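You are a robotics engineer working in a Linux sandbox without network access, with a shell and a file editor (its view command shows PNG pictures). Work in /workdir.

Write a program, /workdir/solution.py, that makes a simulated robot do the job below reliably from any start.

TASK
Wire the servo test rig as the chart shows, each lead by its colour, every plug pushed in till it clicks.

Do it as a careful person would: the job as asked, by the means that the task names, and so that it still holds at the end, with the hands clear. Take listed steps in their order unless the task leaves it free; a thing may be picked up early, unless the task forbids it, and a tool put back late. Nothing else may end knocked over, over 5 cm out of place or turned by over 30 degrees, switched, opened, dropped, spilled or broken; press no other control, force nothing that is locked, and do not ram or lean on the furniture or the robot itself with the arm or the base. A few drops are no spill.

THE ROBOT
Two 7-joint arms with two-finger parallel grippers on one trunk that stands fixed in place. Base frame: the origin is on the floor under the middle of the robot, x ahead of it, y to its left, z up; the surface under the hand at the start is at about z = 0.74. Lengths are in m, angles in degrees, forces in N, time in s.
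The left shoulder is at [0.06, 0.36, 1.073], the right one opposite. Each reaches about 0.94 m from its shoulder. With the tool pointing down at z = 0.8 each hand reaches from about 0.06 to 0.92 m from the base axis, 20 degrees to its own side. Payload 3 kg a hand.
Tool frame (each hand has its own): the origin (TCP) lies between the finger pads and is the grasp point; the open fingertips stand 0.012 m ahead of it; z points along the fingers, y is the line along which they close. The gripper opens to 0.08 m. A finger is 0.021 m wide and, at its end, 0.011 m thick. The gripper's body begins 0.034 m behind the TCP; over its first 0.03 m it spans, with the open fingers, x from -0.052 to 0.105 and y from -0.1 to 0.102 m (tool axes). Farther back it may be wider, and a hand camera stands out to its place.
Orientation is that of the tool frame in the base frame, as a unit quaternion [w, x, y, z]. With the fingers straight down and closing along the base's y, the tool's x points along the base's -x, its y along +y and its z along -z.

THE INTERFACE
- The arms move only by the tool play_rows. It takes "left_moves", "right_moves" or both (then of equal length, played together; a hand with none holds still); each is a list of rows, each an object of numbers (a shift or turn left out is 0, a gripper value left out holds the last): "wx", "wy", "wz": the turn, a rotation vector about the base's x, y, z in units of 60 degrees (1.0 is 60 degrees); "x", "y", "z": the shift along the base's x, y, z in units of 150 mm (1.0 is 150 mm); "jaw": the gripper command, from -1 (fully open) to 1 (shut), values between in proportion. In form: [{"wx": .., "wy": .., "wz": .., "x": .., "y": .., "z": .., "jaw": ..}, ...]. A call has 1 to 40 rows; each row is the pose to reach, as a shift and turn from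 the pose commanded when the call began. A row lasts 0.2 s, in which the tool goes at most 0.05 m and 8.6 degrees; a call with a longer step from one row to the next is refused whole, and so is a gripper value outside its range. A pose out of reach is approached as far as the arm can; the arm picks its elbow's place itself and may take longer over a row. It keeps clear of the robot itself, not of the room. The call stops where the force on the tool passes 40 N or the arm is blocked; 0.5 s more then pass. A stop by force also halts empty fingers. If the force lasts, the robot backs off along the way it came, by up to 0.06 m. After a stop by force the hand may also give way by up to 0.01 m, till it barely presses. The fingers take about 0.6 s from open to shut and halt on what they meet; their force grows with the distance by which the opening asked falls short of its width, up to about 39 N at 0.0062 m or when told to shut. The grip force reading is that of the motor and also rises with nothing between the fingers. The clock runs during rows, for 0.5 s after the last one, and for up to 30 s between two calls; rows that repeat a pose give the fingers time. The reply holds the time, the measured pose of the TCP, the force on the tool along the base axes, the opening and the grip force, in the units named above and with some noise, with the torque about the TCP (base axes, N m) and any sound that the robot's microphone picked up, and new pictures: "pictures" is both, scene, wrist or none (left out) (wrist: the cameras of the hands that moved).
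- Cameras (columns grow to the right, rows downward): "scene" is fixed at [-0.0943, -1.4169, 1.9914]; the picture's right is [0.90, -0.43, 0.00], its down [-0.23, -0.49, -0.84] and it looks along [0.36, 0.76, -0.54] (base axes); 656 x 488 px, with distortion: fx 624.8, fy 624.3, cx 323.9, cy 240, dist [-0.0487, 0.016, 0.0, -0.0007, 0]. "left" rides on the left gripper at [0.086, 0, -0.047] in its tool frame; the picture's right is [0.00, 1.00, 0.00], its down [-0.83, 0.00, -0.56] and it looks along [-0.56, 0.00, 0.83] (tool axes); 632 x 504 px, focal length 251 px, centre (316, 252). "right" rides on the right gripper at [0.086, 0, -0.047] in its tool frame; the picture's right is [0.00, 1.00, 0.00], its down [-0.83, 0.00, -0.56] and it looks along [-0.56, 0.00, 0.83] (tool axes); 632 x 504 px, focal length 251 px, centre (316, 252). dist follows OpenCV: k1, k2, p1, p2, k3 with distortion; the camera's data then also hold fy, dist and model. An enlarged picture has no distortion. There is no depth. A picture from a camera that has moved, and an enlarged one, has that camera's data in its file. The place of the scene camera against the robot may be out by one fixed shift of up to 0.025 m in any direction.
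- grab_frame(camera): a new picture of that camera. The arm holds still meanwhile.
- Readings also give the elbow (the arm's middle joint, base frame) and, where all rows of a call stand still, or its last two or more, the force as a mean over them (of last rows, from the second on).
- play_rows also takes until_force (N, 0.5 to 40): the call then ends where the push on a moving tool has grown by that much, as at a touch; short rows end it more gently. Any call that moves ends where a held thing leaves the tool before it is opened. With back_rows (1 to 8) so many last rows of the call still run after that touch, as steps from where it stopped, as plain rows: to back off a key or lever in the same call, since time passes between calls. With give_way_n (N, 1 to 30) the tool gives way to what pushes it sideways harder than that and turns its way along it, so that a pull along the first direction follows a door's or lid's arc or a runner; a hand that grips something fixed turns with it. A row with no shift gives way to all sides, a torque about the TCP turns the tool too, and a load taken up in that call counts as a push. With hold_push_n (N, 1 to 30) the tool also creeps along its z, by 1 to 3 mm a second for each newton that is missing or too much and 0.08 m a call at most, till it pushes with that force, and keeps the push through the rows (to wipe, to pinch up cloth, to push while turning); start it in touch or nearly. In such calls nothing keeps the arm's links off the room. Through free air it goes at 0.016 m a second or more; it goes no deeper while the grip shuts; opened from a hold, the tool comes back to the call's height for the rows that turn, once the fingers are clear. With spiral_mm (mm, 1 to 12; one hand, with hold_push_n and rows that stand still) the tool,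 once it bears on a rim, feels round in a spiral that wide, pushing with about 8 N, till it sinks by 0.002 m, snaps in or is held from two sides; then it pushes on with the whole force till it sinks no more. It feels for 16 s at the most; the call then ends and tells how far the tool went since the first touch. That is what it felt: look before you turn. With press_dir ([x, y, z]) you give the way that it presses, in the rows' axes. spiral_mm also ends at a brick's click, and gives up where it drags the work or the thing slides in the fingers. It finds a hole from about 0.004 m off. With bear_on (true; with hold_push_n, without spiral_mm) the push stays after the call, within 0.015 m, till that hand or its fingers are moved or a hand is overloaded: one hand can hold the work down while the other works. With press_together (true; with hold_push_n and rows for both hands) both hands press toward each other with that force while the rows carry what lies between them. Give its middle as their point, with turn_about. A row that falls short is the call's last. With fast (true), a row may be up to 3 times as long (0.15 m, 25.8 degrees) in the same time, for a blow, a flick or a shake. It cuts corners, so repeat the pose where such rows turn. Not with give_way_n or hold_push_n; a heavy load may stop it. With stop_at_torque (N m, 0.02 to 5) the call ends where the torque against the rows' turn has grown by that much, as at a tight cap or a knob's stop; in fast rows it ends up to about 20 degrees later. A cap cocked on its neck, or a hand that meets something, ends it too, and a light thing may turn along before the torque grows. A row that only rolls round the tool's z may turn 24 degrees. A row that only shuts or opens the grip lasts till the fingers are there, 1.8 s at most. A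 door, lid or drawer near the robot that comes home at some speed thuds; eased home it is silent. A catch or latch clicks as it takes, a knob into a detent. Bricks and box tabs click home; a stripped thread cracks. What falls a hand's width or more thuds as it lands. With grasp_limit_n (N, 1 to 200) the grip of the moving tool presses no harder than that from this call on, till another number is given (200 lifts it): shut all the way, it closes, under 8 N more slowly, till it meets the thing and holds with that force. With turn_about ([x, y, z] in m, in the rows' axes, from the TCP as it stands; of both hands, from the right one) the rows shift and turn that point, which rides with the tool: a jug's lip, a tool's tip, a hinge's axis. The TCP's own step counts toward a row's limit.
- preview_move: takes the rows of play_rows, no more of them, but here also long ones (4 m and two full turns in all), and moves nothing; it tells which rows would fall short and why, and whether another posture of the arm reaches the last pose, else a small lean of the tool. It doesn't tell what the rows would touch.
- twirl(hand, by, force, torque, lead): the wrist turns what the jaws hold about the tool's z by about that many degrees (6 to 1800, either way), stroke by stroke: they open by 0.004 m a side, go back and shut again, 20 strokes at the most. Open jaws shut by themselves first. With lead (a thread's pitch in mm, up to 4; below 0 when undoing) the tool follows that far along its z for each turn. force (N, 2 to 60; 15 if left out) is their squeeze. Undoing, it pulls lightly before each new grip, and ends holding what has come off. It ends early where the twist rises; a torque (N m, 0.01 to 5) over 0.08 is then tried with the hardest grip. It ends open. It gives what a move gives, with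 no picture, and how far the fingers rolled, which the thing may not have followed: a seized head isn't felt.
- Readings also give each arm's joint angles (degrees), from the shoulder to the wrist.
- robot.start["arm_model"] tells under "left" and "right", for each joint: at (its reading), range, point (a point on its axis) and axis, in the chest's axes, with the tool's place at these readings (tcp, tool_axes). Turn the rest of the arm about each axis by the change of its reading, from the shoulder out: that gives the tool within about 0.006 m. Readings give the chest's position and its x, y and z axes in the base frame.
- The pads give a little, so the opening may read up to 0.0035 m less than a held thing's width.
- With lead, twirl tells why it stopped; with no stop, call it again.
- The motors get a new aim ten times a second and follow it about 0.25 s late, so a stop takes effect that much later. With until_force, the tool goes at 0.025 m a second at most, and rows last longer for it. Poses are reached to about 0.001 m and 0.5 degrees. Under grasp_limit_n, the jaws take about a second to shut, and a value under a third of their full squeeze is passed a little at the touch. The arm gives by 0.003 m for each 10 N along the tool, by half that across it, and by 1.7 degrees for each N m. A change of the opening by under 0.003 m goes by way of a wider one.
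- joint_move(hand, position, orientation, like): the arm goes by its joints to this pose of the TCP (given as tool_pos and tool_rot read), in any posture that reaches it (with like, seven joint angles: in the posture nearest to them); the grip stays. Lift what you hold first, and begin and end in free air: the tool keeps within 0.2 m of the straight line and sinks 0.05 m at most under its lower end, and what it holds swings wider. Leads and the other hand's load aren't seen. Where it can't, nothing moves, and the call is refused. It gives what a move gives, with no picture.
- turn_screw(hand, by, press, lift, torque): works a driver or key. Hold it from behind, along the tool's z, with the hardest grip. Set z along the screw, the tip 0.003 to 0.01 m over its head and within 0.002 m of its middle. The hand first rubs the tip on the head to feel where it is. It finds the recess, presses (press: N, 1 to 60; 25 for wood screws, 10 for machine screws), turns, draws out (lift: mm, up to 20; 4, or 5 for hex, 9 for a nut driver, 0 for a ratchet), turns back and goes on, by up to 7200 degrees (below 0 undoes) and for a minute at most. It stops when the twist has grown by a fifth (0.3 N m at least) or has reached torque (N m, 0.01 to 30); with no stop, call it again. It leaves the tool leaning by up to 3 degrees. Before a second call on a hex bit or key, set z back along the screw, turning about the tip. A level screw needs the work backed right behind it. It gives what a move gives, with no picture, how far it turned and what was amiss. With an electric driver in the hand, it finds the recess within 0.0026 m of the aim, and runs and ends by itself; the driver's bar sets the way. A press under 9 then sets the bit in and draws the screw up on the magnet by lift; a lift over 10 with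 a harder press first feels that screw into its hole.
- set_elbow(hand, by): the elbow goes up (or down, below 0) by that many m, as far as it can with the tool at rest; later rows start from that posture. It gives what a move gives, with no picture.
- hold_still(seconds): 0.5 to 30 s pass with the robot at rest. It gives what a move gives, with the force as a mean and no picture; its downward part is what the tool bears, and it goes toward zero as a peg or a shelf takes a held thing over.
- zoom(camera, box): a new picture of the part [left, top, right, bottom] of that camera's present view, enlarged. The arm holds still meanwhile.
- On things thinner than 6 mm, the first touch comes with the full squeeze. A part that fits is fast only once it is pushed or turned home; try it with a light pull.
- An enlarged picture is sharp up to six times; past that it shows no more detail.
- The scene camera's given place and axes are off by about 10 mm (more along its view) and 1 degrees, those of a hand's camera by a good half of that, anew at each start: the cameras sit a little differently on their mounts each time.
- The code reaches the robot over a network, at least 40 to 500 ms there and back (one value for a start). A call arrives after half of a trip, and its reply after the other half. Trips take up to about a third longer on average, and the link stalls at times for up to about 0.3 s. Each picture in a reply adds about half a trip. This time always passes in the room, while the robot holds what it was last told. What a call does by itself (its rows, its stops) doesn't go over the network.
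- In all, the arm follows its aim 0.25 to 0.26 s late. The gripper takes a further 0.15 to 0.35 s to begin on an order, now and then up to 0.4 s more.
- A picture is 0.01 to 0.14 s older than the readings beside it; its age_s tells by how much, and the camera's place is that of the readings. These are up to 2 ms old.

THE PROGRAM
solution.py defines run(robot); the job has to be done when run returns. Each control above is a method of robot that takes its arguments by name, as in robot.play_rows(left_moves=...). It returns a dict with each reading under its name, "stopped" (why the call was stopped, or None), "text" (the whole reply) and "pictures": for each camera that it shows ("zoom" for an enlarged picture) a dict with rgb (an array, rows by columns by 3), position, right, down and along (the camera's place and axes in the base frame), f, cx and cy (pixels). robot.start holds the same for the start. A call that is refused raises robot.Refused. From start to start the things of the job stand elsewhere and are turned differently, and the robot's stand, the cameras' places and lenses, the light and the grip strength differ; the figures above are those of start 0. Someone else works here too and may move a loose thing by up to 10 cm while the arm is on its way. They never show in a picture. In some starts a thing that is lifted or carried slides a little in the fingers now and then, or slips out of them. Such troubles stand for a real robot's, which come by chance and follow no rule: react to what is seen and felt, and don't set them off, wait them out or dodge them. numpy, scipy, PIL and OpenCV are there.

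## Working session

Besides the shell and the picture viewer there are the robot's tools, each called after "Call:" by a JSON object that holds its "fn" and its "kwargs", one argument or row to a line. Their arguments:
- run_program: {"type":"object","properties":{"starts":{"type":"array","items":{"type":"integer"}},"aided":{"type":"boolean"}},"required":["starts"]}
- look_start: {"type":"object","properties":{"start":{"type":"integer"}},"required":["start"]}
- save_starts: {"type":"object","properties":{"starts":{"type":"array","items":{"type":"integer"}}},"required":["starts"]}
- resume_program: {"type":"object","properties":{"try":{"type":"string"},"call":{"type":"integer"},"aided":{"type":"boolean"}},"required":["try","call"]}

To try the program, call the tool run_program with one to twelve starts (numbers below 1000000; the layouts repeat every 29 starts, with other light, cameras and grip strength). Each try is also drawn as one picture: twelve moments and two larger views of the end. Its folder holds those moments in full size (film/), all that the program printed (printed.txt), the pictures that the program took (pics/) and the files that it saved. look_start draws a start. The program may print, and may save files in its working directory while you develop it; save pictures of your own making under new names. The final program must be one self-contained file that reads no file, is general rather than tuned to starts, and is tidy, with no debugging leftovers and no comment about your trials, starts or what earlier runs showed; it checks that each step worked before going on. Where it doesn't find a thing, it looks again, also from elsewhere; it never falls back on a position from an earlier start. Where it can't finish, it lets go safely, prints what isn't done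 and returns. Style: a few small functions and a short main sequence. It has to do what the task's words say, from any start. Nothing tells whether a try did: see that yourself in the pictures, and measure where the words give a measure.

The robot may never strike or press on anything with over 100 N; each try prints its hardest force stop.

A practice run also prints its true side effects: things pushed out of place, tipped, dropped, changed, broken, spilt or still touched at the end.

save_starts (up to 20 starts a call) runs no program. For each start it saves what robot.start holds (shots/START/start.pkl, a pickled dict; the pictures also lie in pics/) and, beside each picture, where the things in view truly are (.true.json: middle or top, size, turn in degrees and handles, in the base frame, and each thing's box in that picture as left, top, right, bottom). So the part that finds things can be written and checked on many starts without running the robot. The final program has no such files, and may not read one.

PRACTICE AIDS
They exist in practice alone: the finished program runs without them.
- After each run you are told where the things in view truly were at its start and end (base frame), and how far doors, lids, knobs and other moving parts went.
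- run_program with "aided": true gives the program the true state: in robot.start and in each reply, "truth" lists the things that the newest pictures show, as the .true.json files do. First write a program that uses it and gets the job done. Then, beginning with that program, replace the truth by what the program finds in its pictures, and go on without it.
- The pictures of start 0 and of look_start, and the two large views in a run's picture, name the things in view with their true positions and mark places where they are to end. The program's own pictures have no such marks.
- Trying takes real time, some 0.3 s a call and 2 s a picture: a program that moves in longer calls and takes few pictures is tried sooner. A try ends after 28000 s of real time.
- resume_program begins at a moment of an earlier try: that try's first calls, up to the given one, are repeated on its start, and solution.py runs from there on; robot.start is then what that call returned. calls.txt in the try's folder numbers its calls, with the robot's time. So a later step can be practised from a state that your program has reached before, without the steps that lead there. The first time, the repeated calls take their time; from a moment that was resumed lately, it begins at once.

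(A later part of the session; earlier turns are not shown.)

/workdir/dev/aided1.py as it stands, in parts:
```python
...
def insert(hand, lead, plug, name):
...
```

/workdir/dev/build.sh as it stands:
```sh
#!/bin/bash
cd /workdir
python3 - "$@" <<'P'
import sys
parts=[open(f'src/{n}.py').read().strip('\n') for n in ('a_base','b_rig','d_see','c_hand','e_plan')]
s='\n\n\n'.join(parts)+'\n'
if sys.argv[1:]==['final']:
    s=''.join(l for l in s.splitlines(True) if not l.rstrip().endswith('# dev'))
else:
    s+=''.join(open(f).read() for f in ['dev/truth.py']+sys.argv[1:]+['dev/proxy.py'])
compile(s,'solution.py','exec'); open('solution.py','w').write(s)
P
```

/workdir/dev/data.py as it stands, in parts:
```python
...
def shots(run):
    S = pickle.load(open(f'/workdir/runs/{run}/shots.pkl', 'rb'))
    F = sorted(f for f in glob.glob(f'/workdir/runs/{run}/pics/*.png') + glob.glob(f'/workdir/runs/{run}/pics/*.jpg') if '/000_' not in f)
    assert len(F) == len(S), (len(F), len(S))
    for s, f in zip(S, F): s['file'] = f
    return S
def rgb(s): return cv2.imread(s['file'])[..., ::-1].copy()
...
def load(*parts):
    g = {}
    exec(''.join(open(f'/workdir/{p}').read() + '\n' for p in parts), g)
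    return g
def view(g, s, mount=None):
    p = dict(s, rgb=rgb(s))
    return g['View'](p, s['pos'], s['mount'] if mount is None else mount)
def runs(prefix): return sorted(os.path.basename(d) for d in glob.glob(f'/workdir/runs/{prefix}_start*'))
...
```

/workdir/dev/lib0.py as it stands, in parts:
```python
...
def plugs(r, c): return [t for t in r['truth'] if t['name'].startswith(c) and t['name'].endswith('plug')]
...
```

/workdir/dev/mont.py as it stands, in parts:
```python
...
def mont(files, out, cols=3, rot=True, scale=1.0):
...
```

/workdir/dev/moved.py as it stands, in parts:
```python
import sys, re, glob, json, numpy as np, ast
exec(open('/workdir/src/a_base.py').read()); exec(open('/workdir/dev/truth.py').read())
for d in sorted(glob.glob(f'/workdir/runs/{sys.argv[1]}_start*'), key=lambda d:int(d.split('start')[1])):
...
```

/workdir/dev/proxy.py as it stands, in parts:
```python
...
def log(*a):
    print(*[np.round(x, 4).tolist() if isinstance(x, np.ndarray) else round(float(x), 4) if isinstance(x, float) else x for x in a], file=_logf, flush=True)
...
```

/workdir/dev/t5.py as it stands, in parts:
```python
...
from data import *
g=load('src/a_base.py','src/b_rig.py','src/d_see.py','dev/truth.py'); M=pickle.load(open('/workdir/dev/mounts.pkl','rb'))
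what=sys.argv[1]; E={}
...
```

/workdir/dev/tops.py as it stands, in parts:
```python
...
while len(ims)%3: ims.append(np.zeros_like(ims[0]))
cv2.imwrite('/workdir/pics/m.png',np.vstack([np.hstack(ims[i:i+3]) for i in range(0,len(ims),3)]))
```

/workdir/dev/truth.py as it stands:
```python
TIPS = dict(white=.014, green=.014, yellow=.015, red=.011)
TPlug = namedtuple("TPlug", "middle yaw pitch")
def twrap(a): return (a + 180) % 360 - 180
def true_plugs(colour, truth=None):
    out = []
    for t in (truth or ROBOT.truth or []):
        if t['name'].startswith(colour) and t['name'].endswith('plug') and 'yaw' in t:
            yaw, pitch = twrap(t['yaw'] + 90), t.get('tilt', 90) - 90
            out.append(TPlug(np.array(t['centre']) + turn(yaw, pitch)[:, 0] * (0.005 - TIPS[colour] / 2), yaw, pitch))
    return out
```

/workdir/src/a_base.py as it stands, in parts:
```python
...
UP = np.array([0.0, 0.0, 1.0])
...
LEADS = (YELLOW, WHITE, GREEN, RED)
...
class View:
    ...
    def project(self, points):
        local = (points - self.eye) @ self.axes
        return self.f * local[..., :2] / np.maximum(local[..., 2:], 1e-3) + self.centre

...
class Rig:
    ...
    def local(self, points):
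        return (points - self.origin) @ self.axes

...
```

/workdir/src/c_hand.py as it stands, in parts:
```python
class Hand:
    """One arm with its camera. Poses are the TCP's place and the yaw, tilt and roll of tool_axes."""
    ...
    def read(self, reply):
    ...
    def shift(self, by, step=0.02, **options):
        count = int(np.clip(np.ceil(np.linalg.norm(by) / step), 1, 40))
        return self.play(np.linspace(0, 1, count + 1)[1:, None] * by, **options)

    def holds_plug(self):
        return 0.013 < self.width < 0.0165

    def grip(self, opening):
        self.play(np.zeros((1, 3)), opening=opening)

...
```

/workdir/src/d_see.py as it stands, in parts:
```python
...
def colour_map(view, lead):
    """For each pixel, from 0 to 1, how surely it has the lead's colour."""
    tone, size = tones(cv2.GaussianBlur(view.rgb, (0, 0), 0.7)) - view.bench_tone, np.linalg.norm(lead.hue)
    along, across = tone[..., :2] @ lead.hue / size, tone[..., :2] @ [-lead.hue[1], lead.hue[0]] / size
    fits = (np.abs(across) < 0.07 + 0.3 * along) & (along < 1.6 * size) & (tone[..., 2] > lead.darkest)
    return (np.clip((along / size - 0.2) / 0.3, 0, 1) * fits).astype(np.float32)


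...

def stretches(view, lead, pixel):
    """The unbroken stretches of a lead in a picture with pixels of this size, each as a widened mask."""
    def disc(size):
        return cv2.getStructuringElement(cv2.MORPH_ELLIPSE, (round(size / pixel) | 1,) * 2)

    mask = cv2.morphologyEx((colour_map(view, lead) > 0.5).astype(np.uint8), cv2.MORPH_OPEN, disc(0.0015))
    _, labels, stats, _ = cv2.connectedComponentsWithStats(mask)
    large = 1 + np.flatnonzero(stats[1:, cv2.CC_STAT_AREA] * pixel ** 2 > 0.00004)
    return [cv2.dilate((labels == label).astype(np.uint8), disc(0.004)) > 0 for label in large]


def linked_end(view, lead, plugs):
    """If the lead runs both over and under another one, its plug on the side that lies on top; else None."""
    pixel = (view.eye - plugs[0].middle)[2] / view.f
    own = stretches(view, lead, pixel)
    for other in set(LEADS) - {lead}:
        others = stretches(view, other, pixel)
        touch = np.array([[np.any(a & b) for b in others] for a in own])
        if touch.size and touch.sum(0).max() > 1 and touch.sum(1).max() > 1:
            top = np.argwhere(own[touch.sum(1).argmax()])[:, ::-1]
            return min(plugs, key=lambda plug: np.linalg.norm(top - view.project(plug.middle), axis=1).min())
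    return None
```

Call:
{"fn": "run_program", "kwargs": {
  "starts": [12,70,99,13,42,71,15,16,17,26,5,25],
  "aided": true
}}

```text
start 12: the program ran to its end; ended at 50 s after 44 calls; force stops 0; side effects: none; picture: runs/017_start12/film.png
truly, at the start (base frame, m): yellow stop lead middle [0.588, 0.145, 0.743]; yellow stop plug middle [0.693, 0.141, 0.747], turned -104.0 degrees; yellow stop plug middle [0.677, 0.091, 0.747], turned -107.0 degrees; red power lead middle [0.519, 0.175, 0.744]; red power plug middle [0.624, 0.174, 0.747], turned -104.0 degrees; red power plug middle [0.606, 0.125, 0.748], turned -105.0 degrees; green bus lead middle [0.579, -0.091, 0.745]; green bus plug middle [0.68, -0.135, 0.747], turned -124.0 degrees; green bus plug middle [0.639, -0.169, 0.747], turned -125.0 degrees; white bus lead middle [0.584, -0.037, 0.744]; white bus plug middle [0.655, 0.034, 0.747], turned -62.0 degrees; white bus plug middle [0.688, -0.008, 0.747], turned -62.0 degrees; green trial ball middle [0.715, -0.395, 0.758], turned 90.0 degrees; orange jaw middle [0.566, -0.486, 0.748], turned 120.0 degrees; red trial ball middle [0.715, -0.445, 0.758], turned 90.0 degrees; white jaw middle [0.628, -0.487, 0.748], turned 120.0 degrees
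truly, at the end (base frame, m): yellow stop lead middle [0.588, 0.145, 0.743]; yellow stop plug middle [0.693, 0.141, 0.747], turned -104.0 degrees; yellow stop plug middle [0.677, 0.091, 0.747], turned -107.0 degrees; red power lead middle [0.519, 0.175, 0.744]; red power plug middle [0.624, 0.174, 0.747], turned -104.0 degrees; red power plug middle [0.606, 0.125, 0.748], turned -105.0 degrees; green bus lead middle [0.579, -0.091, 0.745]; green bus plug middle [0.68, -0.135, 0.747], turned -124.0 degrees; green bus plug middle [0.639, -0.169, 0.747], turned -125.0 degrees; white bus lead middle [0.584, -0.037, 0.744]; white bus plug middle [0.655, 0.034, 0.747], turned -62.0 degrees; white bus plug middle [0.688, -0.008, 0.747], turned -62.0 degrees; orange jaw middle [0.566, -0.486, 0.748], turned 120.0 degrees; white jaw middle [0.628, -0.487, 0.748], turned 120.0 degrees; green trial ball middle [0.715, -0.395, 0.758], turned 90.0 degrees; red trial ball middle [0.715, -0.445, 0.758], turned 90.0 degrees

start 70: the program ran to its end; ended at 47 s after 44 calls; force stops 0; side effects: none; picture: runs/017_start70/film.png
truly, at the start (base frame, m): yellow stop lead middle [0.588, 0.145, 0.743]; yellow stop plug middle [0.692, 0.141, 0.747], turned -104.0 degrees; yellow stop plug middle [0.677, 0.092, 0.747], turned -107.0 degrees; red power lead middle [0.519, 0.175, 0.744]; red power plug middle [0.624, 0.174, 0.747], turned -104.0 degrees; red power plug middle [0.606, 0.125, 0.748], turned -104.0 degrees; green bus lead middle [0.579, -0.091, 0.745]; green bus plug middle [0.68, -0.135, 0.747], turned -124.0 degrees; green bus plug middle [0.639, -0.169, 0.747], turned -125.0 degrees; white bus lead middle [0.584, -0.037, 0.744];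 white bus plug middle [0.655, 0.034, 0.747], turned -62.0 degrees; white bus plug middle [0.688, -0.008, 0.747], turned -62.0 degrees; green trial ball middle [0.715, -0.395, 0.758], turned 90.0 degrees; red trial ball middle [0.715, -0.445, 0.758], turned 90.0 degrees; orange jaw middle [0.567, -0.486, 0.748], turned 120.0 degrees; white jaw middle [0.628, -0.487, 0.748], turned 120.0 degrees
truly, at the end (base frame, m): yellow stop lead middle [0.588, 0.145, 0.743]; yellow stop plug middle [0.692, 0.141, 0.747], turned -104.0 degrees; yellow stop plug middle [0.677, 0.092, 0.747], turned -107.0 degrees; red power lead middle [0.519, 0.175, 0.744]; red power plug middle [0.624, 0.174, 0.747], turned -104.0 degrees; red power plug middle [0.606, 0.125, 0.748], turned -104.0 degrees; green bus lead middle [0.579, -0.091, 0.745]; green bus plug middle [0.68, -0.135, 0.747], turned -124.0 degrees; green bus plug middle [0.639, -0.169, 0.747], turned -125.0 degrees; white bus lead middle [0.584, -0.037, 0.744]; white bus plug middle [0.655, 0.034, 0.747], turned -62.0 degrees; white bus plug middle [0.688, -0.008, 0.747], turned -62.0 degrees; orange jaw middle [0.567, -0.486, 0.748], turned 120.0 degrees; white jaw middle [0.628, -0.487, 0.748], turned 120.0 degrees; green trial ball middle [0.715, -0.395, 0.758], turned 90.0 degrees; red trial ball middle [0.715, -0.445, 0.758], turned 90.0 degrees

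start 99: the program ran to its end; ended at 50 s after 44 calls; force stops 0; side effects: none; picture: runs/017_start99/film.png
truly, at the start (base frame, m): yellow stop lead middle [0.588, 0.145, 0.743]; yellow stop plug middle [0.693, 0.141, 0.747], turned -104.0 degrees; yellow stop plug middle [0.677, 0.091, 0.747], turned -107.0 degrees; red power lead middle [0.519, 0.175, 0.744]; red power plug middle [0.624, 0.174, 0.747], turned -104.0 degrees; red power plug middle [0.606, 0.125, 0.748], turned -105.0 degrees; green bus lead middle [0.579, -0.091, 0.745]; green bus plug middle [0.68, -0.135, 0.747], turned -124.0 degrees; green bus plug middle [0.639, -0.169, 0.747], turned -125.0 degrees; white bus lead middle [0.584, -0.037, 0.744]; white bus plug middle [0.655, 0.034, 0.747], turned -62.0 degrees; white bus plug middle [0.688, -0.008, 0.747], turned -62.0 degrees; green trial ball middle [0.715, -0.395, 0.758], turned 90.0 degrees; orange jaw middle [0.566, -0.486, 0.748], turned 120.0 degrees
truly, at the end (base frame, m): yellow stop lead middle [0.588, 0.145, 0.743]; yellow stop plug middle [0.693, 0.141, 0.747], turned -104.0 degrees; yellow stop plug middle [0.677, 0.091, 0.747], turned -107.0 degrees; red power lead middle [0.519, 0.175, 0.744]; red power plug middle [0.624, 0.174, 0.747], turned -104.0 degrees; red power plug middle [0.606, 0.125, 0.748], turned -105.0 degrees; green bus lead middle [0.579, -0.091, 0.745]; green bus plug middle [0.68, -0.135, 0.747], turned -124.0 degrees; green bus plug middle [0.639, -0.169, 0.747], turned -125.0 degrees; white bus lead middle [0.584, -0.037, 0.744]; white bus plug middle [0.655, 0.034, 0.747], turned -62.0 degrees; white bus plug middle [0.688, -0.008, 0.747], turned -62.0 degrees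; orange jaw middle [0.566, -0.486, 0.748], turned 120.0 degrees; white jaw middle [0.628, -0.487, 0.748], turned 120.0 degrees; green trial ball middle [0.715, -0.395, 0.758], turned 90.0 degrees; red trial ball middle [0.715, -0.445, 0.758], turned 90.0 degrees

start 13: the program ran to its end; ended at 65 s after 44 calls; force stops 0; side effects: none; picture: runs/017_start13/film.png
truly, at the start (base frame, m): yellow stop lead middle [0.595, 0.069, 0.744]; yellow stop plug middle [0.698, 0.055, 0.747], turned -114.0 degrees; yellow stop plug middle [0.68, 0.006, 0.747], turned -112.0 degrees; red power lead middle [0.535, 0.118, 0.744]; red power plug middle [0.616, 0.182, 0.747], turned -67.0 degrees; red power plug middle [0.636, 0.133, 0.748], turned -64.0 degrees; green bus lead middle [0.483, -0.139, 0.743]; green bus plug middle [0.587, -0.128, 0.747], turned -99.0 degrees; green bus plug middle [0.579, -0.18, 0.747], turned -99.0 degrees; white bus lead middle [0.612, -0.11, 0.743]; white bus plug middle [0.699, -0.091, 0.747], turned -71.0 degrees; white bus plug middle [0.717, -0.14, 0.747], turned -71.0 degrees; green trial ball middle [0.715, -0.445, 0.758], turned 90.0 degrees; red trial ball middle [0.715, -0.495, 0.758], turned 90.0 degrees; white jaw middle [0.628, -0.537, 0.748], turned 120.0 degrees; yellow trial ball middle [0.715, -0.545, 0.758], turned 90.0 degrees
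truly, at the end (base frame, m): yellow stop lead middle [0.595, 0.069, 0.744]; yellow stop plug middle [0.698, 0.055, 0.747], turned -114.0 degrees; yellow stop plug middle [0.68, 0.006, 0.747], turned -112.0 degrees; red power lead middle [0.535, 0.118, 0.744]; red power plug middle [0.616, 0.182, 0.747], turned -67.0 degrees; red power plug middle [0.636, 0.133, 0.748], turned -64.0 degrees; green bus lead middle [0.483, -0.139, 0.743]; green bus plug middle [0.587, -0.128, 0.747], turned -99.0 degrees; green bus plug middle [0.579, -0.18, 0.747], turned -99.0 degrees; white bus lead middle [0.612, -0.11, 0.743]; white bus plug middle [0.699, -0.091, 0.747], turned -71.0 degrees; white bus plug middle [0.717, -0.14, 0.747], turned -71.0 degrees; orange jaw middle [0.567, -0.536, 0.748], turned 120.0 degrees; green trial ball middle [0.715, -0.445, 0.758], turned 90.0 degrees; white jaw middle [0.628, -0.537, 0.748], turned 120.0 degrees; red trial ball middle [0.715, -0.495, 0.758], turned 90.0 degrees

start 42: the program ran to its end; ended at 43 s after 44 calls; force stops 0; side effects: none; picture: runs/017_start42/film.png
truly, at the start (base frame, m): yellow stop lead middle [0.595, 0.069, 0.744]; yellow stop plug middle [0.698, 0.055, 0.747], turned -114.0 degrees; yellow stop plug middle [0.68, 0.006, 0.747], turned -112.0 degrees; red power lead middle [0.535, 0.118, 0.744]; red power plug middle [0.617, 0.182, 0.747], turned -67.0 degrees; red power plug middle [0.636, 0.133, 0.748], turned -64.0 degrees; green bus lead middle [0.483, -0.139, 0.743]; green bus plug middle [0.587, -0.129, 0.747], turned -99.0 degrees; green bus plug middle [0.579, -0.18, 0.747], turned -99.0 degrees; white bus lead middle [0.612, -0.11, 0.743]; white bus plug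 middle [0.699, -0.091, 0.747], turned -71.0 degrees; white bus plug middle [0.716, -0.14, 0.747], turned -71.0 degrees; green trial ball middle [0.715, -0.445, 0.758], turned 90.0 degrees
truly, at the end (base frame, m): yellow stop lead middle [0.595, 0.069, 0.744]; yellow stop plug middle [0.698, 0.055, 0.747], turned -114.0 degrees; yellow stop plug middle [0.68, 0.006, 0.747], turned -112.0 degrees; red power lead middle [0.535, 0.118, 0.744]; red power plug middle [0.617, 0.182, 0.747], turned -67.0 degrees; red power plug middle [0.636, 0.133, 0.748], turned -64.0 degrees; green bus lead middle [0.483, -0.139, 0.743]; green bus plug middle [0.587, -0.129, 0.747], turned -99.0 degrees; green bus plug middle [0.579, -0.18, 0.747], turned -99.0 degrees; white bus lead middle [0.612, -0.11, 0.743]; white bus plug middle [0.699, -0.091, 0.747], turned -71.0 degrees; white bus plug middle [0.716, -0.14, 0.747], turned -71.0 degrees; orange jaw middle [0.566, -0.536, 0.748], turned 120.0 degrees; green trial ball middle [0.715, -0.445, 0.758], turned 90.0 degrees; white jaw middle [0.628, -0.537, 0.748], turned 120.0 degrees; red trial ball middle [0.715, -0.495, 0.758], turned 90.0 degrees

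start 71: the program ran to its end; ended at 57 s after 44 calls; force stops 0; side effects: none; picture: runs/017_start71/film.png
truly, at the start (base frame, m): yellow stop lead middle [0.595, 0.069, 0.744]; yellow stop plug middle [0.698, 0.055, 0.747], turned -114.0 degrees; yellow stop plug middle [0.68, 0.006, 0.747], turned -112.0 degrees; red power lead middle [0.535, 0.118, 0.744]; red power plug middle [0.617, 0.182, 0.747], turned -67.0 degrees; red power plug middle [0.636, 0.133, 0.748], turned -64.0 degrees; green bus lead middle [0.483, -0.139, 0.743]; green bus plug middle [0.587, -0.129, 0.747], turned -99.0 degrees; green bus plug middle [0.579, -0.18, 0.747], turned -99.0 degrees; white bus lead middle [0.612, -0.11, 0.743]; white bus plug middle [0.699, -0.091, 0.747], turned -71.0 degrees; white bus plug middle [0.716, -0.14, 0.747], turned -71.0 degrees; green trial ball middle [0.715, -0.445, 0.758], turned 90.0 degrees; red trial ball middle [0.715, -0.495, 0.758], turned 90.0 degrees
truly, at the end (base frame, m): yellow stop lead middle [0.595, 0.069, 0.744]; yellow stop plug middle [0.698, 0.055, 0.747], turned -114.0 degrees; yellow stop plug middle [0.68, 0.006, 0.747], turned -112.0 degrees; red power lead middle [0.535, 0.118, 0.744]; red power plug middle [0.617, 0.182, 0.747], turned -67.0 degrees; red power plug middle [0.636, 0.133, 0.748], turned -64.0 degrees; green bus lead middle [0.483, -0.139, 0.743]; green bus plug middle [0.587, -0.129, 0.747], turned -99.0 degrees; green bus plug middle [0.579, -0.18, 0.747], turned -99.0 degrees; white bus lead middle [0.612, -0.11, 0.743]; white bus plug middle [0.699, -0.091, 0.747], turned -71.0 degrees; white bus plug middle [0.716, -0.14, 0.747], turned -71.0 degrees; orange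 jaw middle [0.566, -0.536, 0.748], turned 120.0 degrees; green trial ball middle [0.715, -0.445, 0.758], turned 90.0 degrees; white jaw middle [0.628, -0.537, 0.748], turned 120.0 degrees; red trial ball middle [0.715, -0.495, 0.758], turned 90.0 degrees

start 15: the program ran to its end; ended at 69 s after 44 calls; force stops 0; side effects: none; picture: runs/017_start15/film.png
truly, at the start (base frame, m): yellow stop lead middle [0.567, 0.142, 0.745]; yellow stop plug middle [0.667, 0.176, 0.747], turned -85.0 degrees; yellow stop plug middle [0.668, 0.122, 0.748], turned -85.0 degrees; red power lead middle [0.522, 0.244, 0.743]; red power plug middle [0.61, 0.298, 0.747], turned -73.0 degrees; red power plug middle [0.625, 0.249, 0.747], turned -73.0 degrees; green bus lead middle [0.574, -0.105, 0.743]; green bus plug middle [0.664, -0.051, 0.747], turned -73.0 degrees; green bus plug middle [0.679, -0.101, 0.747], turned -73.0 degrees; white bus lead middle [0.61, 0.089, 0.743]; white bus plug middle [0.714, 0.076, 0.747], turned -112.0 degrees; white bus plug middle [0.695, 0.027, 0.747], turned -112.0 degrees; green trial ball middle [0.715, -0.345, 0.758], turned 90.0 degrees; red trial ball middle [0.715, -0.395, 0.758], turned 90.0 degrees; yellow trial ball middle [0.715, -0.445, 0.758], turned 90.0 degrees; white jaw middle [0.628, -0.437, 0.748], turned 120.0 degrees
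truly, at the end (base frame, m): yellow stop lead middle [0.567, 0.142, 0.745]; yellow stop plug middle [0.667, 0.176, 0.747], turned -85.0 degrees; yellow stop plug middle [0.668, 0.122, 0.748], turned -85.0 degrees; red power lead middle [0.522, 0.244, 0.743]; red power plug middle [0.61, 0.298, 0.747], turned -73.0 degrees; red power plug middle [0.625, 0.249, 0.747], turned -73.0 degrees; green bus lead middle [0.574, -0.105, 0.743]; green bus plug middle [0.664, -0.051, 0.747], turned -73.0 degrees; green bus plug middle [0.679, -0.101, 0.747], turned -73.0 degrees; white bus lead middle [0.61, 0.089, 0.743]; white bus plug middle [0.714, 0.076, 0.747], turned -112.0 degrees; white bus plug middle [0.695, 0.027, 0.747], turned -112.0 degrees; orange jaw middle [0.566, -0.436, 0.748], turned 120.0 degrees; white jaw middle [0.628, -0.437, 0.748], turned 120.0 degrees; green trial ball middle [0.715, -0.345, 0.758], turned 90.0 degrees; red trial ball middle [0.715, -0.395, 0.758], turned 90.0 degrees

start 16: the program ran to its end; ended at 46 s after 44 calls; force stops 0; side effects: none; picture: runs/017_start16/film.png
truly, at the start (base frame, m): yellow stop lead middle [0.557, 0.117, 0.746]; yellow stop plug middle [0.66, 0.102, 0.747], turned -115.0 degrees; yellow stop plug middle [0.64, 0.054, 0.747], turned -111.0 degrees; red power lead middle [0.532, 0.172, 0.743]; red power plug middle [0.598, 0.251, 0.747], turned -54.0 degrees; red power plug middle [0.628, 0.209, 0.747], turned -54.0 degrees; green bus lead middle [0.524, -0.064, 0.743]; green bus plug middle [0.627, -0.076, 0.747], turned -111.0 degrees; green bus plug middle [0.609, -0.125, 0.747], turned -111.0 degrees; white bus lead middle [0.611, 0.011, 0.743]; white bus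 plug middle [0.715, 0.024, 0.747], turned -97.0 degrees; white bus plug middle [0.709, -0.027, 0.747], turned -97.0 degrees; green trial ball middle [0.715, -0.395, 0.758], turned 90.0 degrees; red trial ball middle [0.715, -0.445, 0.758], turned 90.0 degrees; orange jaw middle [0.567, -0.486, 0.748], turned 120.0 degrees; white jaw middle [0.628, -0.487, 0.748], turned 120.0 degrees
truly, at the end (base frame, m): yellow stop lead middle [0.557, 0.117, 0.746]; yellow stop plug middle [0.66, 0.102, 0.747], turned -115.0 degrees; yellow stop plug middle [0.64, 0.054, 0.747], turned -111.0 degrees; red power lead middle [0.532, 0.172, 0.743]; red power plug middle [0.598, 0.251, 0.747], turned -54.0 degrees; red power plug middle [0.628, 0.209, 0.747], turned -54.0 degrees; green bus lead middle [0.524, -0.064, 0.743]; green bus plug middle [0.627, -0.076, 0.747], turned -111.0 degrees; green bus plug middle [0.609, -0.125, 0.747], turned -111.0 degrees; white bus lead middle [0.611, 0.011, 0.743]; white bus plug middle [0.715, 0.024, 0.747], turned -97.0 degrees; white bus plug middle [0.709, -0.027, 0.747], turned -97.0 degrees; orange jaw middle [0.567, -0.486, 0.748], turned 120.0 degrees; white jaw middle [0.628, -0.487, 0.748], turned 120.0 degrees; green trial ball middle [0.715, -0.395, 0.758], turned 90.0 degrees; red trial ball middle [0.715, -0.445, 0.758], turned 90.0 degrees

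start 17: the program ran to its end; ended at 49 s after 44 calls; force stops 0; side effects: none; picture: runs/017_start17/film.png
truly, at the start (base frame, m): yellow stop lead middle [0.564, 0.032, 0.743]; yellow stop plug middle [0.659, 0.077, 0.747], turned -79.0 degrees; yellow stop plug middle [0.668, 0.026, 0.747], turned -79.0 degrees; red power lead middle [0.526, 0.21, 0.743]; red power plug middle [0.628, 0.21, 0.747], turned -105.0 degrees; red power plug middle [0.615, 0.16, 0.747], turned -105.0 degrees; green bus lead middle [0.588, -0.138, 0.743]; green bus plug middle [0.686, -0.17, 0.747], turned -119.0 degrees; green bus plug middle [0.662, -0.213, 0.747], turned -122.0 degrees; white bus lead middle [0.614, -0.077, 0.745]; white bus plug middle [0.712, -0.046, 0.747], turned -86.0 degrees; white bus plug middle [0.719, -0.096, 0.747], turned -90.0 degrees
truly, at the end (base frame, m): yellow stop lead middle [0.564, 0.032, 0.743]; yellow stop plug middle [0.659, 0.077, 0.747], turned -79.0 degrees; yellow stop plug middle [0.668, 0.026, 0.747], turned -79.0 degrees; red power lead middle [0.526, 0.21, 0.743]; red power plug middle [0.628, 0.21, 0.747], turned -105.0 degrees; red power plug middle [0.615, 0.16, 0.747], turned -105.0 degrees; green bus lead middle [0.588, -0.138, 0.743]; green bus plug middle [0.686, -0.17, 0.747], turned -119.0 degrees; green bus plug middle [0.662, -0.213, 0.747], turned -122.0 degrees; white bus lead middle [0.614, -0.077, 0.745]; white bus plug middle [0.712, -0.046, 0.747], turned -86.0 degrees; white bus plug middle [0.719, -0.096, 0.747], turned -90.0 degrees; orange jaw middle [0.567, -0.536, 0.748], turned 120.0 degrees; green trial ball middle [0.715, -0.445, 0.758], turned 90.0 degrees; white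 jaw middle [0.628, -0.537, 0.748], turned 120.0 degrees; red trial ball middle [0.715, -0.495, 0.758], turned 90.0 degrees

start 26: the program ran to its end; ended at 49 s after 44 calls; force stops 0; side effects: none; picture: runs/017_start26/film.png
truly, at the start (base frame, m): yellow stop lead middle [0.604, 0.193, 0.743]; yellow stop plug middle [0.699, 0.238, 0.747], turned -79.0 degrees; yellow stop plug middle [0.709, 0.187, 0.747], turned -79.0 degrees; red power lead middle [0.588, 0.297, 0.743]; red power plug middle [0.668, 0.362, 0.747], turned -66.0 degrees; red power plug middle [0.69, 0.314, 0.747], turned -66.0 degrees; green bus lead middle [0.485, -0.077, 0.744]; green bus plug middle [0.576, -0.025, 0.748], turned -74.0 degrees; green bus plug middle [0.59, -0.075, 0.747], turned -74.0 degrees; white bus lead middle [0.564, -0.021, 0.743]; white bus plug middle [0.652, 0.036, 0.747], turned -72.0 degrees; white bus plug middle [0.669, -0.014, 0.747], turned -72.0 degrees; green trial ball middle [0.715, -0.345, 0.758], turned 90.0 degrees; red trial ball middle [0.715, -0.395, 0.758], turned 90.0 degrees; orange jaw middle [0.567, -0.436, 0.748], turned 120.0 degrees; white jaw middle [0.628, -0.437, 0.748], turned 120.0 degrees
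truly, at the end (base frame, m): yellow stop lead middle [0.604, 0.193, 0.743]; yellow stop plug middle [0.699, 0.238, 0.747], turned -79.0 degrees; yellow stop plug middle [0.709, 0.187, 0.747], turned -79.0 degrees; red power lead middle [0.588, 0.297, 0.743]; red power plug middle [0.668, 0.362, 0.747], turned -66.0 degrees; red power plug middle [0.69, 0.314, 0.747], turned -66.0 degrees; green bus lead middle [0.485, -0.077, 0.744]; green bus plug middle [0.576, -0.025, 0.748], turned -74.0 degrees; green bus plug middle [0.59, -0.075, 0.747], turned -74.0 degrees; white bus lead middle [0.564, -0.021, 0.743]; white bus plug middle [0.652, 0.036, 0.747], turned -72.0 degrees; white bus plug middle [0.669, -0.014, 0.747], turned -72.0 degrees; orange jaw middle [0.567, -0.436, 0.748], turned 120.0 degrees; white jaw middle [0.628, -0.437, 0.748], turned 120.0 degrees; green trial ball middle [0.715, -0.345, 0.758], turned 90.0 degrees; red trial ball middle [0.715, -0.395, 0.758], turned 90.0 degrees

start 5: the program ran to its end; ended at 53 s after 44 calls; force stops 0; side effects: none; picture: runs/017_start5/film.png
truly, at the start (base frame, m): yellow stop lead middle [0.562, 0.123, 0.743]; yellow stop plug middle [0.666, 0.115, 0.747], turned -109.0 degrees; yellow stop plug middle [0.65, 0.066, 0.747], turned -109.0 degrees; red power lead middle [0.621, 0.3, 0.743]; red power plug middle [0.717, 0.263, 0.747], turned -126.0 degrees; red power plug middle [0.686, 0.221, 0.747], turned -126.0 degrees; green bus lead middle [0.486, -0.056, 0.743]; green bus plug middle [0.586, -0.027, 0.747], turned -88.0 degrees; green bus plug middle [0.588, -0.079, 0.747], turned -88.0 degrees; white bus lead middle [0.597, -0.036, 0.743]; white bus plug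 middle [0.698, -0.04, 0.747], turned -102.0 degrees; white bus plug middle [0.688, -0.091, 0.747], turned -102.0 degrees; green trial ball middle [0.715, -0.395, 0.758], turned 90.0 degrees; red trial ball middle [0.715, -0.445, 0.758], turned 90.0 degrees; yellow trial ball middle [0.715, -0.495, 0.758], turned 90.0 degrees; white jaw middle [0.628, -0.487, 0.748], turned 120.0 degrees
truly, at the end (base frame, m): yellow stop lead middle [0.562, 0.123, 0.743]; yellow stop plug middle [0.666, 0.115, 0.747], turned -109.0 degrees; yellow stop plug middle [0.65, 0.066, 0.747], turned -109.0 degrees; red power lead middle [0.621, 0.3, 0.743]; red power plug middle [0.717, 0.263, 0.747], turned -126.0 degrees; red power plug middle [0.686, 0.221, 0.747], turned -126.0 degrees; green bus lead middle [0.486, -0.056, 0.743]; green bus plug middle [0.586, -0.027, 0.747], turned -88.0 degrees; green bus plug middle [0.588, -0.079, 0.747], turned -88.0 degrees; white bus lead middle [0.597, -0.036, 0.743]; white bus plug middle [0.698, -0.04, 0.747], turned -102.0 degrees; white bus plug middle [0.688, -0.091, 0.747], turned -102.0 degrees; orange jaw middle [0.567, -0.486, 0.748], turned 120.0 degrees; white jaw middle [0.628, -0.487, 0.748], turned 120.0 degrees; green trial ball middle [0.715, -0.395, 0.758], turned 90.0 degrees; red trial ball middle [0.715, -0.445, 0.758], turned 90.0 degrees

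start 25: the program ran to its end; ended at 60 s after 44 calls; force stops 0; side effects: none; picture: runs/017_start25/film.png
truly, at the start (base frame, m): yellow stop lead middle [0.602, 0.119, 0.743]; yellow stop plug middle [0.687, 0.181, 0.747], turned -69.0 degrees; yellow stop plug middle [0.706, 0.132, 0.747], turned -69.0 degrees; red power lead middle [0.577, 0.232, 0.743]; red power plug middle [0.666, 0.285, 0.747], turned -74.0 degrees; red power plug middle [0.68, 0.235, 0.747], turned -74.0 degrees; green bus lead middle [0.48, -0.046, 0.743]; green bus plug middle [0.582, -0.025, 0.747], turned -92.0 degrees; green bus plug middle [0.58, -0.077, 0.747], turned -92.0 degrees; white bus lead middle [0.585, 0.017, 0.743]; white bus plug middle [0.689, 0.017, 0.747], turned -104.0 degrees; white bus plug middle [0.676, -0.033, 0.747], turned -104.0 degrees; green trial ball middle [0.715, -0.395, 0.758], turned 90.0 degrees
truly, at the end (base frame, m): yellow stop lead middle [0.602, 0.119, 0.743]; yellow stop plug middle [0.687, 0.181, 0.747], turned -69.0 degrees; yellow stop plug middle [0.706, 0.132, 0.747], turned -69.0 degrees; red power lead middle [0.577, 0.232, 0.743]; red power plug middle [0.666, 0.285, 0.747], turned -74.0 degrees; red power plug middle [0.68, 0.235, 0.747], turned -74.0 degrees; green bus lead middle [0.48, -0.046, 0.743]; green bus plug middle [0.582, -0.025, 0.747], turned -92.0 degrees; green bus plug middle [0.58, -0.077, 0.747], turned -92.0 degrees; white bus lead middle [0.585, 0.017, 0.743]; white bus plug middle [0.689, 0.017, 0.747], turned -104.0 degrees; white bus plug middle [0.676, -0.033, 0.747], turned -104.0 degrees; orange jaw middle [0.566, -0.486, 0.748], turned 120.0 degrees; white jaw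 middle [0.628, -0.487, 0.748], turned 120.0 degrees; green trial ball middle [0.715, -0.395, 0.758], turned 90.0 degrees; red trial ball middle [0.715, -0.445, 0.758], turned 90.0 degrees
```

```bash
cd /workdir; python3 - <<'E'
s=open('/workdir/src/d_see.py').read()
s=s[:s.index('def stretches(')]+'''def stretches(view, lead, pixel):
    """The unbroken stretches of a lead in a picture with pixels of this size, each as a widened mask."""
    def disc(size):
        return cv2.getStructuringElement(cv2.MORPH_ELLIPSE, (round(size / pixel) | 1,) * 2)

    mask = cv2.morphologyEx((colour_map(view, lead) > 0.5).astype(np.uint8), cv2.MORPH_OPEN, disc(0.002))
    _, labels, stats, _ = cv2.connectedComponentsWithStats(mask)
    large = 1 + np.flatnonzero(stats[1:, cv2.CC_STAT_AREA] * pixel ** 2 > 0.0002)
    return [cv2.dilate((labels == label).astype(np.uint8), disc(0.004)) > 0 for label in large]


def linked_end(view, lead, plugs):
    """If the lead runs both over and under another one, its plug on the side that lies on top; else None."""
    pixel = (view.eye - plugs[0].middle)[2] / view.f
    own = stretches(view, lead, pixel)
    for other in set(LEADS) - {lead}:
        others = stretches(view, other, pixel)
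        touch = np.array([[np.any(a & b) for b in others] for a in own])
        if touch.size and touch.sum(0).max() > 1 and touch.sum(1).max() > 1:
            top = np.argwhere(own[touch.sum(1).argmax()])[:, ::-1]
            return min(plugs, key=lambda plug: np.linalg.norm(top - view.project(plug.middle), axis=1).min())
    return None
'''
open('/workdir/src/d_see.py','w').write(s)
E
cat > dev/t6.py <<'E'
import sys; sys.path.insert(0,'/workdir/dev')
from data import *; from mont import mont
g=load('src/a_base.py','src/b_rig.py','src/d_see.py'); ims=[]
show=sys.argv[1:]
for r in runs('017'):
    out=[]
    for s in [s for s in shots(r) if s['tag']]:
        v=view(g,s); v.bench_tone=s['tone']; lead=g[s['tag'][0].upper()]
        P=sorted([g['Plug'](m,y,0) for m,y in s['tag'][1]],key=lambda p:-p.middle[1])
        e=g['linked_end'](v,lead,P); out.append((lead.colour[0], None if e is None else 'left' if e is P[0] else 'right'))
        if r[9:]+lead.colour[0] in show:
            im=(v.rgb[...,::-1]*.8).astype(np.uint8).copy(); px=(v.eye-P[0].middle)[2]/v.f; rng=np.random.default_rng(1)
            for l in g['LEADS']:
                for m in g['stretches'](v,l,px):
                    cv2.drawContours(im,cv2.findContours(m.astype(np.uint8),1,1)[0],-1,rng.integers(0,255,3).tolist(),2)
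            im=cv2.rotate(im,cv2.ROTATE_180); cv2.putText(im,r[9:]+lead.colour[0],(5,30),0,1,(0,255,255),2); ims.append(im)
    print(r,out)
if ims: mont(ims,'/workdir/pics/m.png',4,False,0.65)
E
OMP_NUM_THREADS=1 python3 dev/t6.py 12g 70g 99w 13r 42r 71y 15w 17g
```

```text
017_start12 [('g', 'left'), ('w', 'left'), ('r', None), ('y', 'left')]
017_start13 [('g', None), ('w', None), ('r', 'right'), ('y', 'right')]
017_start15 [('g', None), ('w', None), ('r', None), ('y', None)]
017_start16 [('g', None), ('w', None), ('r', None), ('y', None)]
017_start17 [('g', None), ('w', None), ('r', None), ('y', None)]
017_start25 [('g', None), ('w', None), ('r', None), ('y', None)]
017_start26 [('g', None), ('w', None), ('r', None), ('y', None)]
017_start42 [('g', None), ('w', None), ('r', 'right'), ('y', 'right')]
017_start5 [('g', None), ('w', 'right'), ('r', None), ('y', None)]
017_start70 [('g', 'left'), ('w', 'left'), ('r', None), ('y', 'left')]
017_start71 [('g', None), ('w', None), ('r', 'right'), ('y', 'right')]
017_start99 [('g', 'left'), ('w', 'left'), ('r', None), ('y', 'left')]
```

View /workdir/pics/m.png

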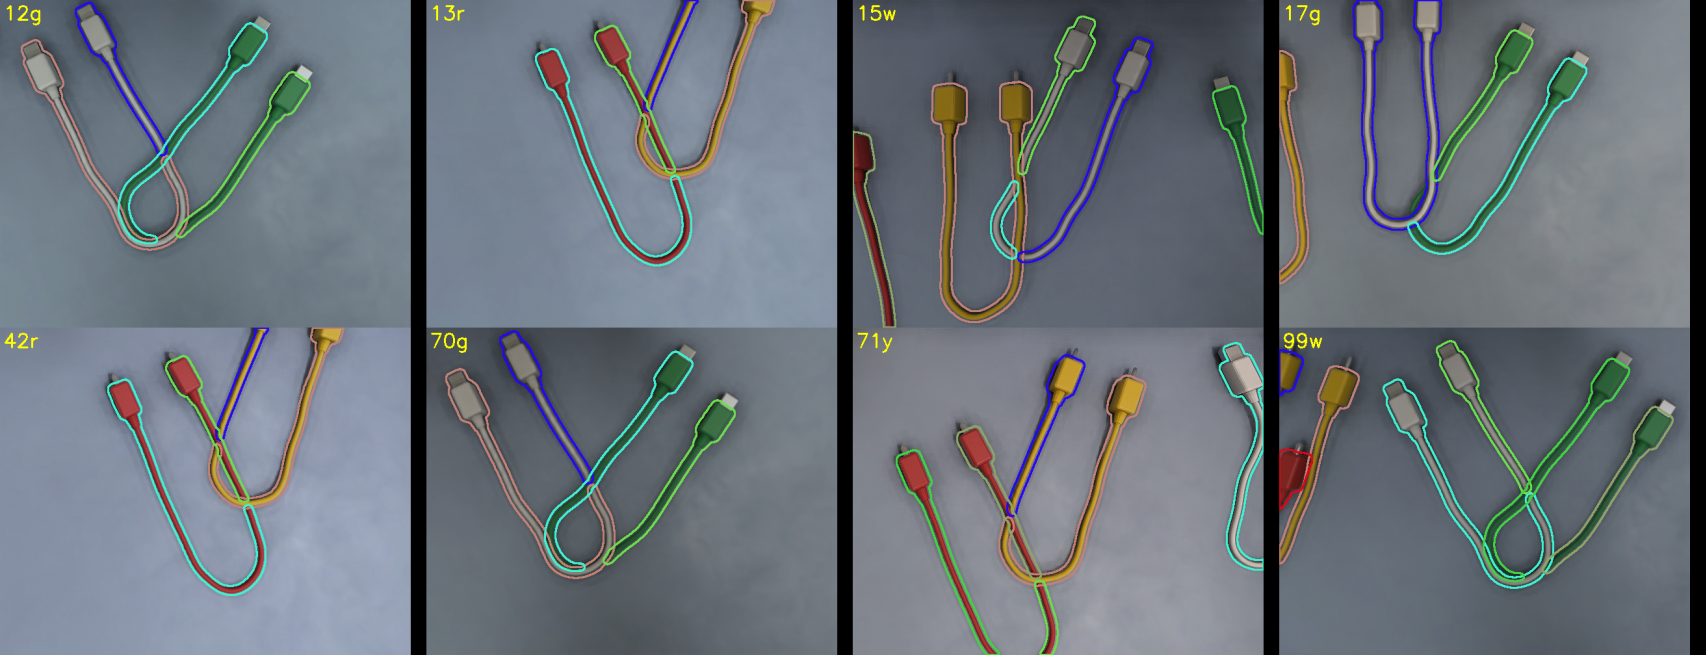

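```bash
cd /workdir; cat > dev/faults.py <<'E'
_rng = None; _faults = [0, 0]
def rng():
    global _rng
    if _rng is None: _rng = np.random.default_rng(int(ROBOT.start['pictures']['left']['rgb'].sum()))
    return _rng
_move = Hand.move
def _faulty(self, to, yaw=None, tilt=None, roll=0.0, step=0.04, **o):
    if self.rig and self.holds_plug() and self.rig.bench + 0.025 < self.tcp[2] < 0.83 and to[2] < .83 and _faults[0] < DROPS and rng().random() < PDROP:
        f = rng().random(); _faults[0] += 1
        _move(self, self.tcp + f * (np.array(to) - self.tcp), None if yaw is None else self.angles[0] + f * (yaw - self.angles[0]), None if tilt is None else self.angles[1] + f * (tilt - self.angles[1]), roll, step)
        self.grip(0.022); self.grip(0.0)
        log('   note DROP', ROBOT.n, self.rig.local(self.tcp).round(3), round(self.angles[0]), self.width)
        return False
    return _move(self, to, yaw, tilt, roll, step, **o)
Hand.move = _faulty
_push = push_home
def push_home(hand):
    import inspect
    fr = inspect.stack()[1]
    if fr.function == 'plug_in' and _faults[1] < HALVES and rng().random() < 0.2:
        _faults[1] += 1; short = rng().uniform(0.002, 0.008)
        hand.shift((0.005 + fr.frame.f_locals['lead'].tip - short) * hand.rig.ahead, step=0.001, until_force=5)
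        hand.grip(0.03); hand.shift(0.04 * UP); hand.grip(0.0)
        log('   note HALF', ROBOT.n, short)
        return False
    return _push(hand)
DROPS, PDROP, HALVES = 4, 0.1, 1
E
dev/build.sh dev/faults.py
```

```text
(no output)
```

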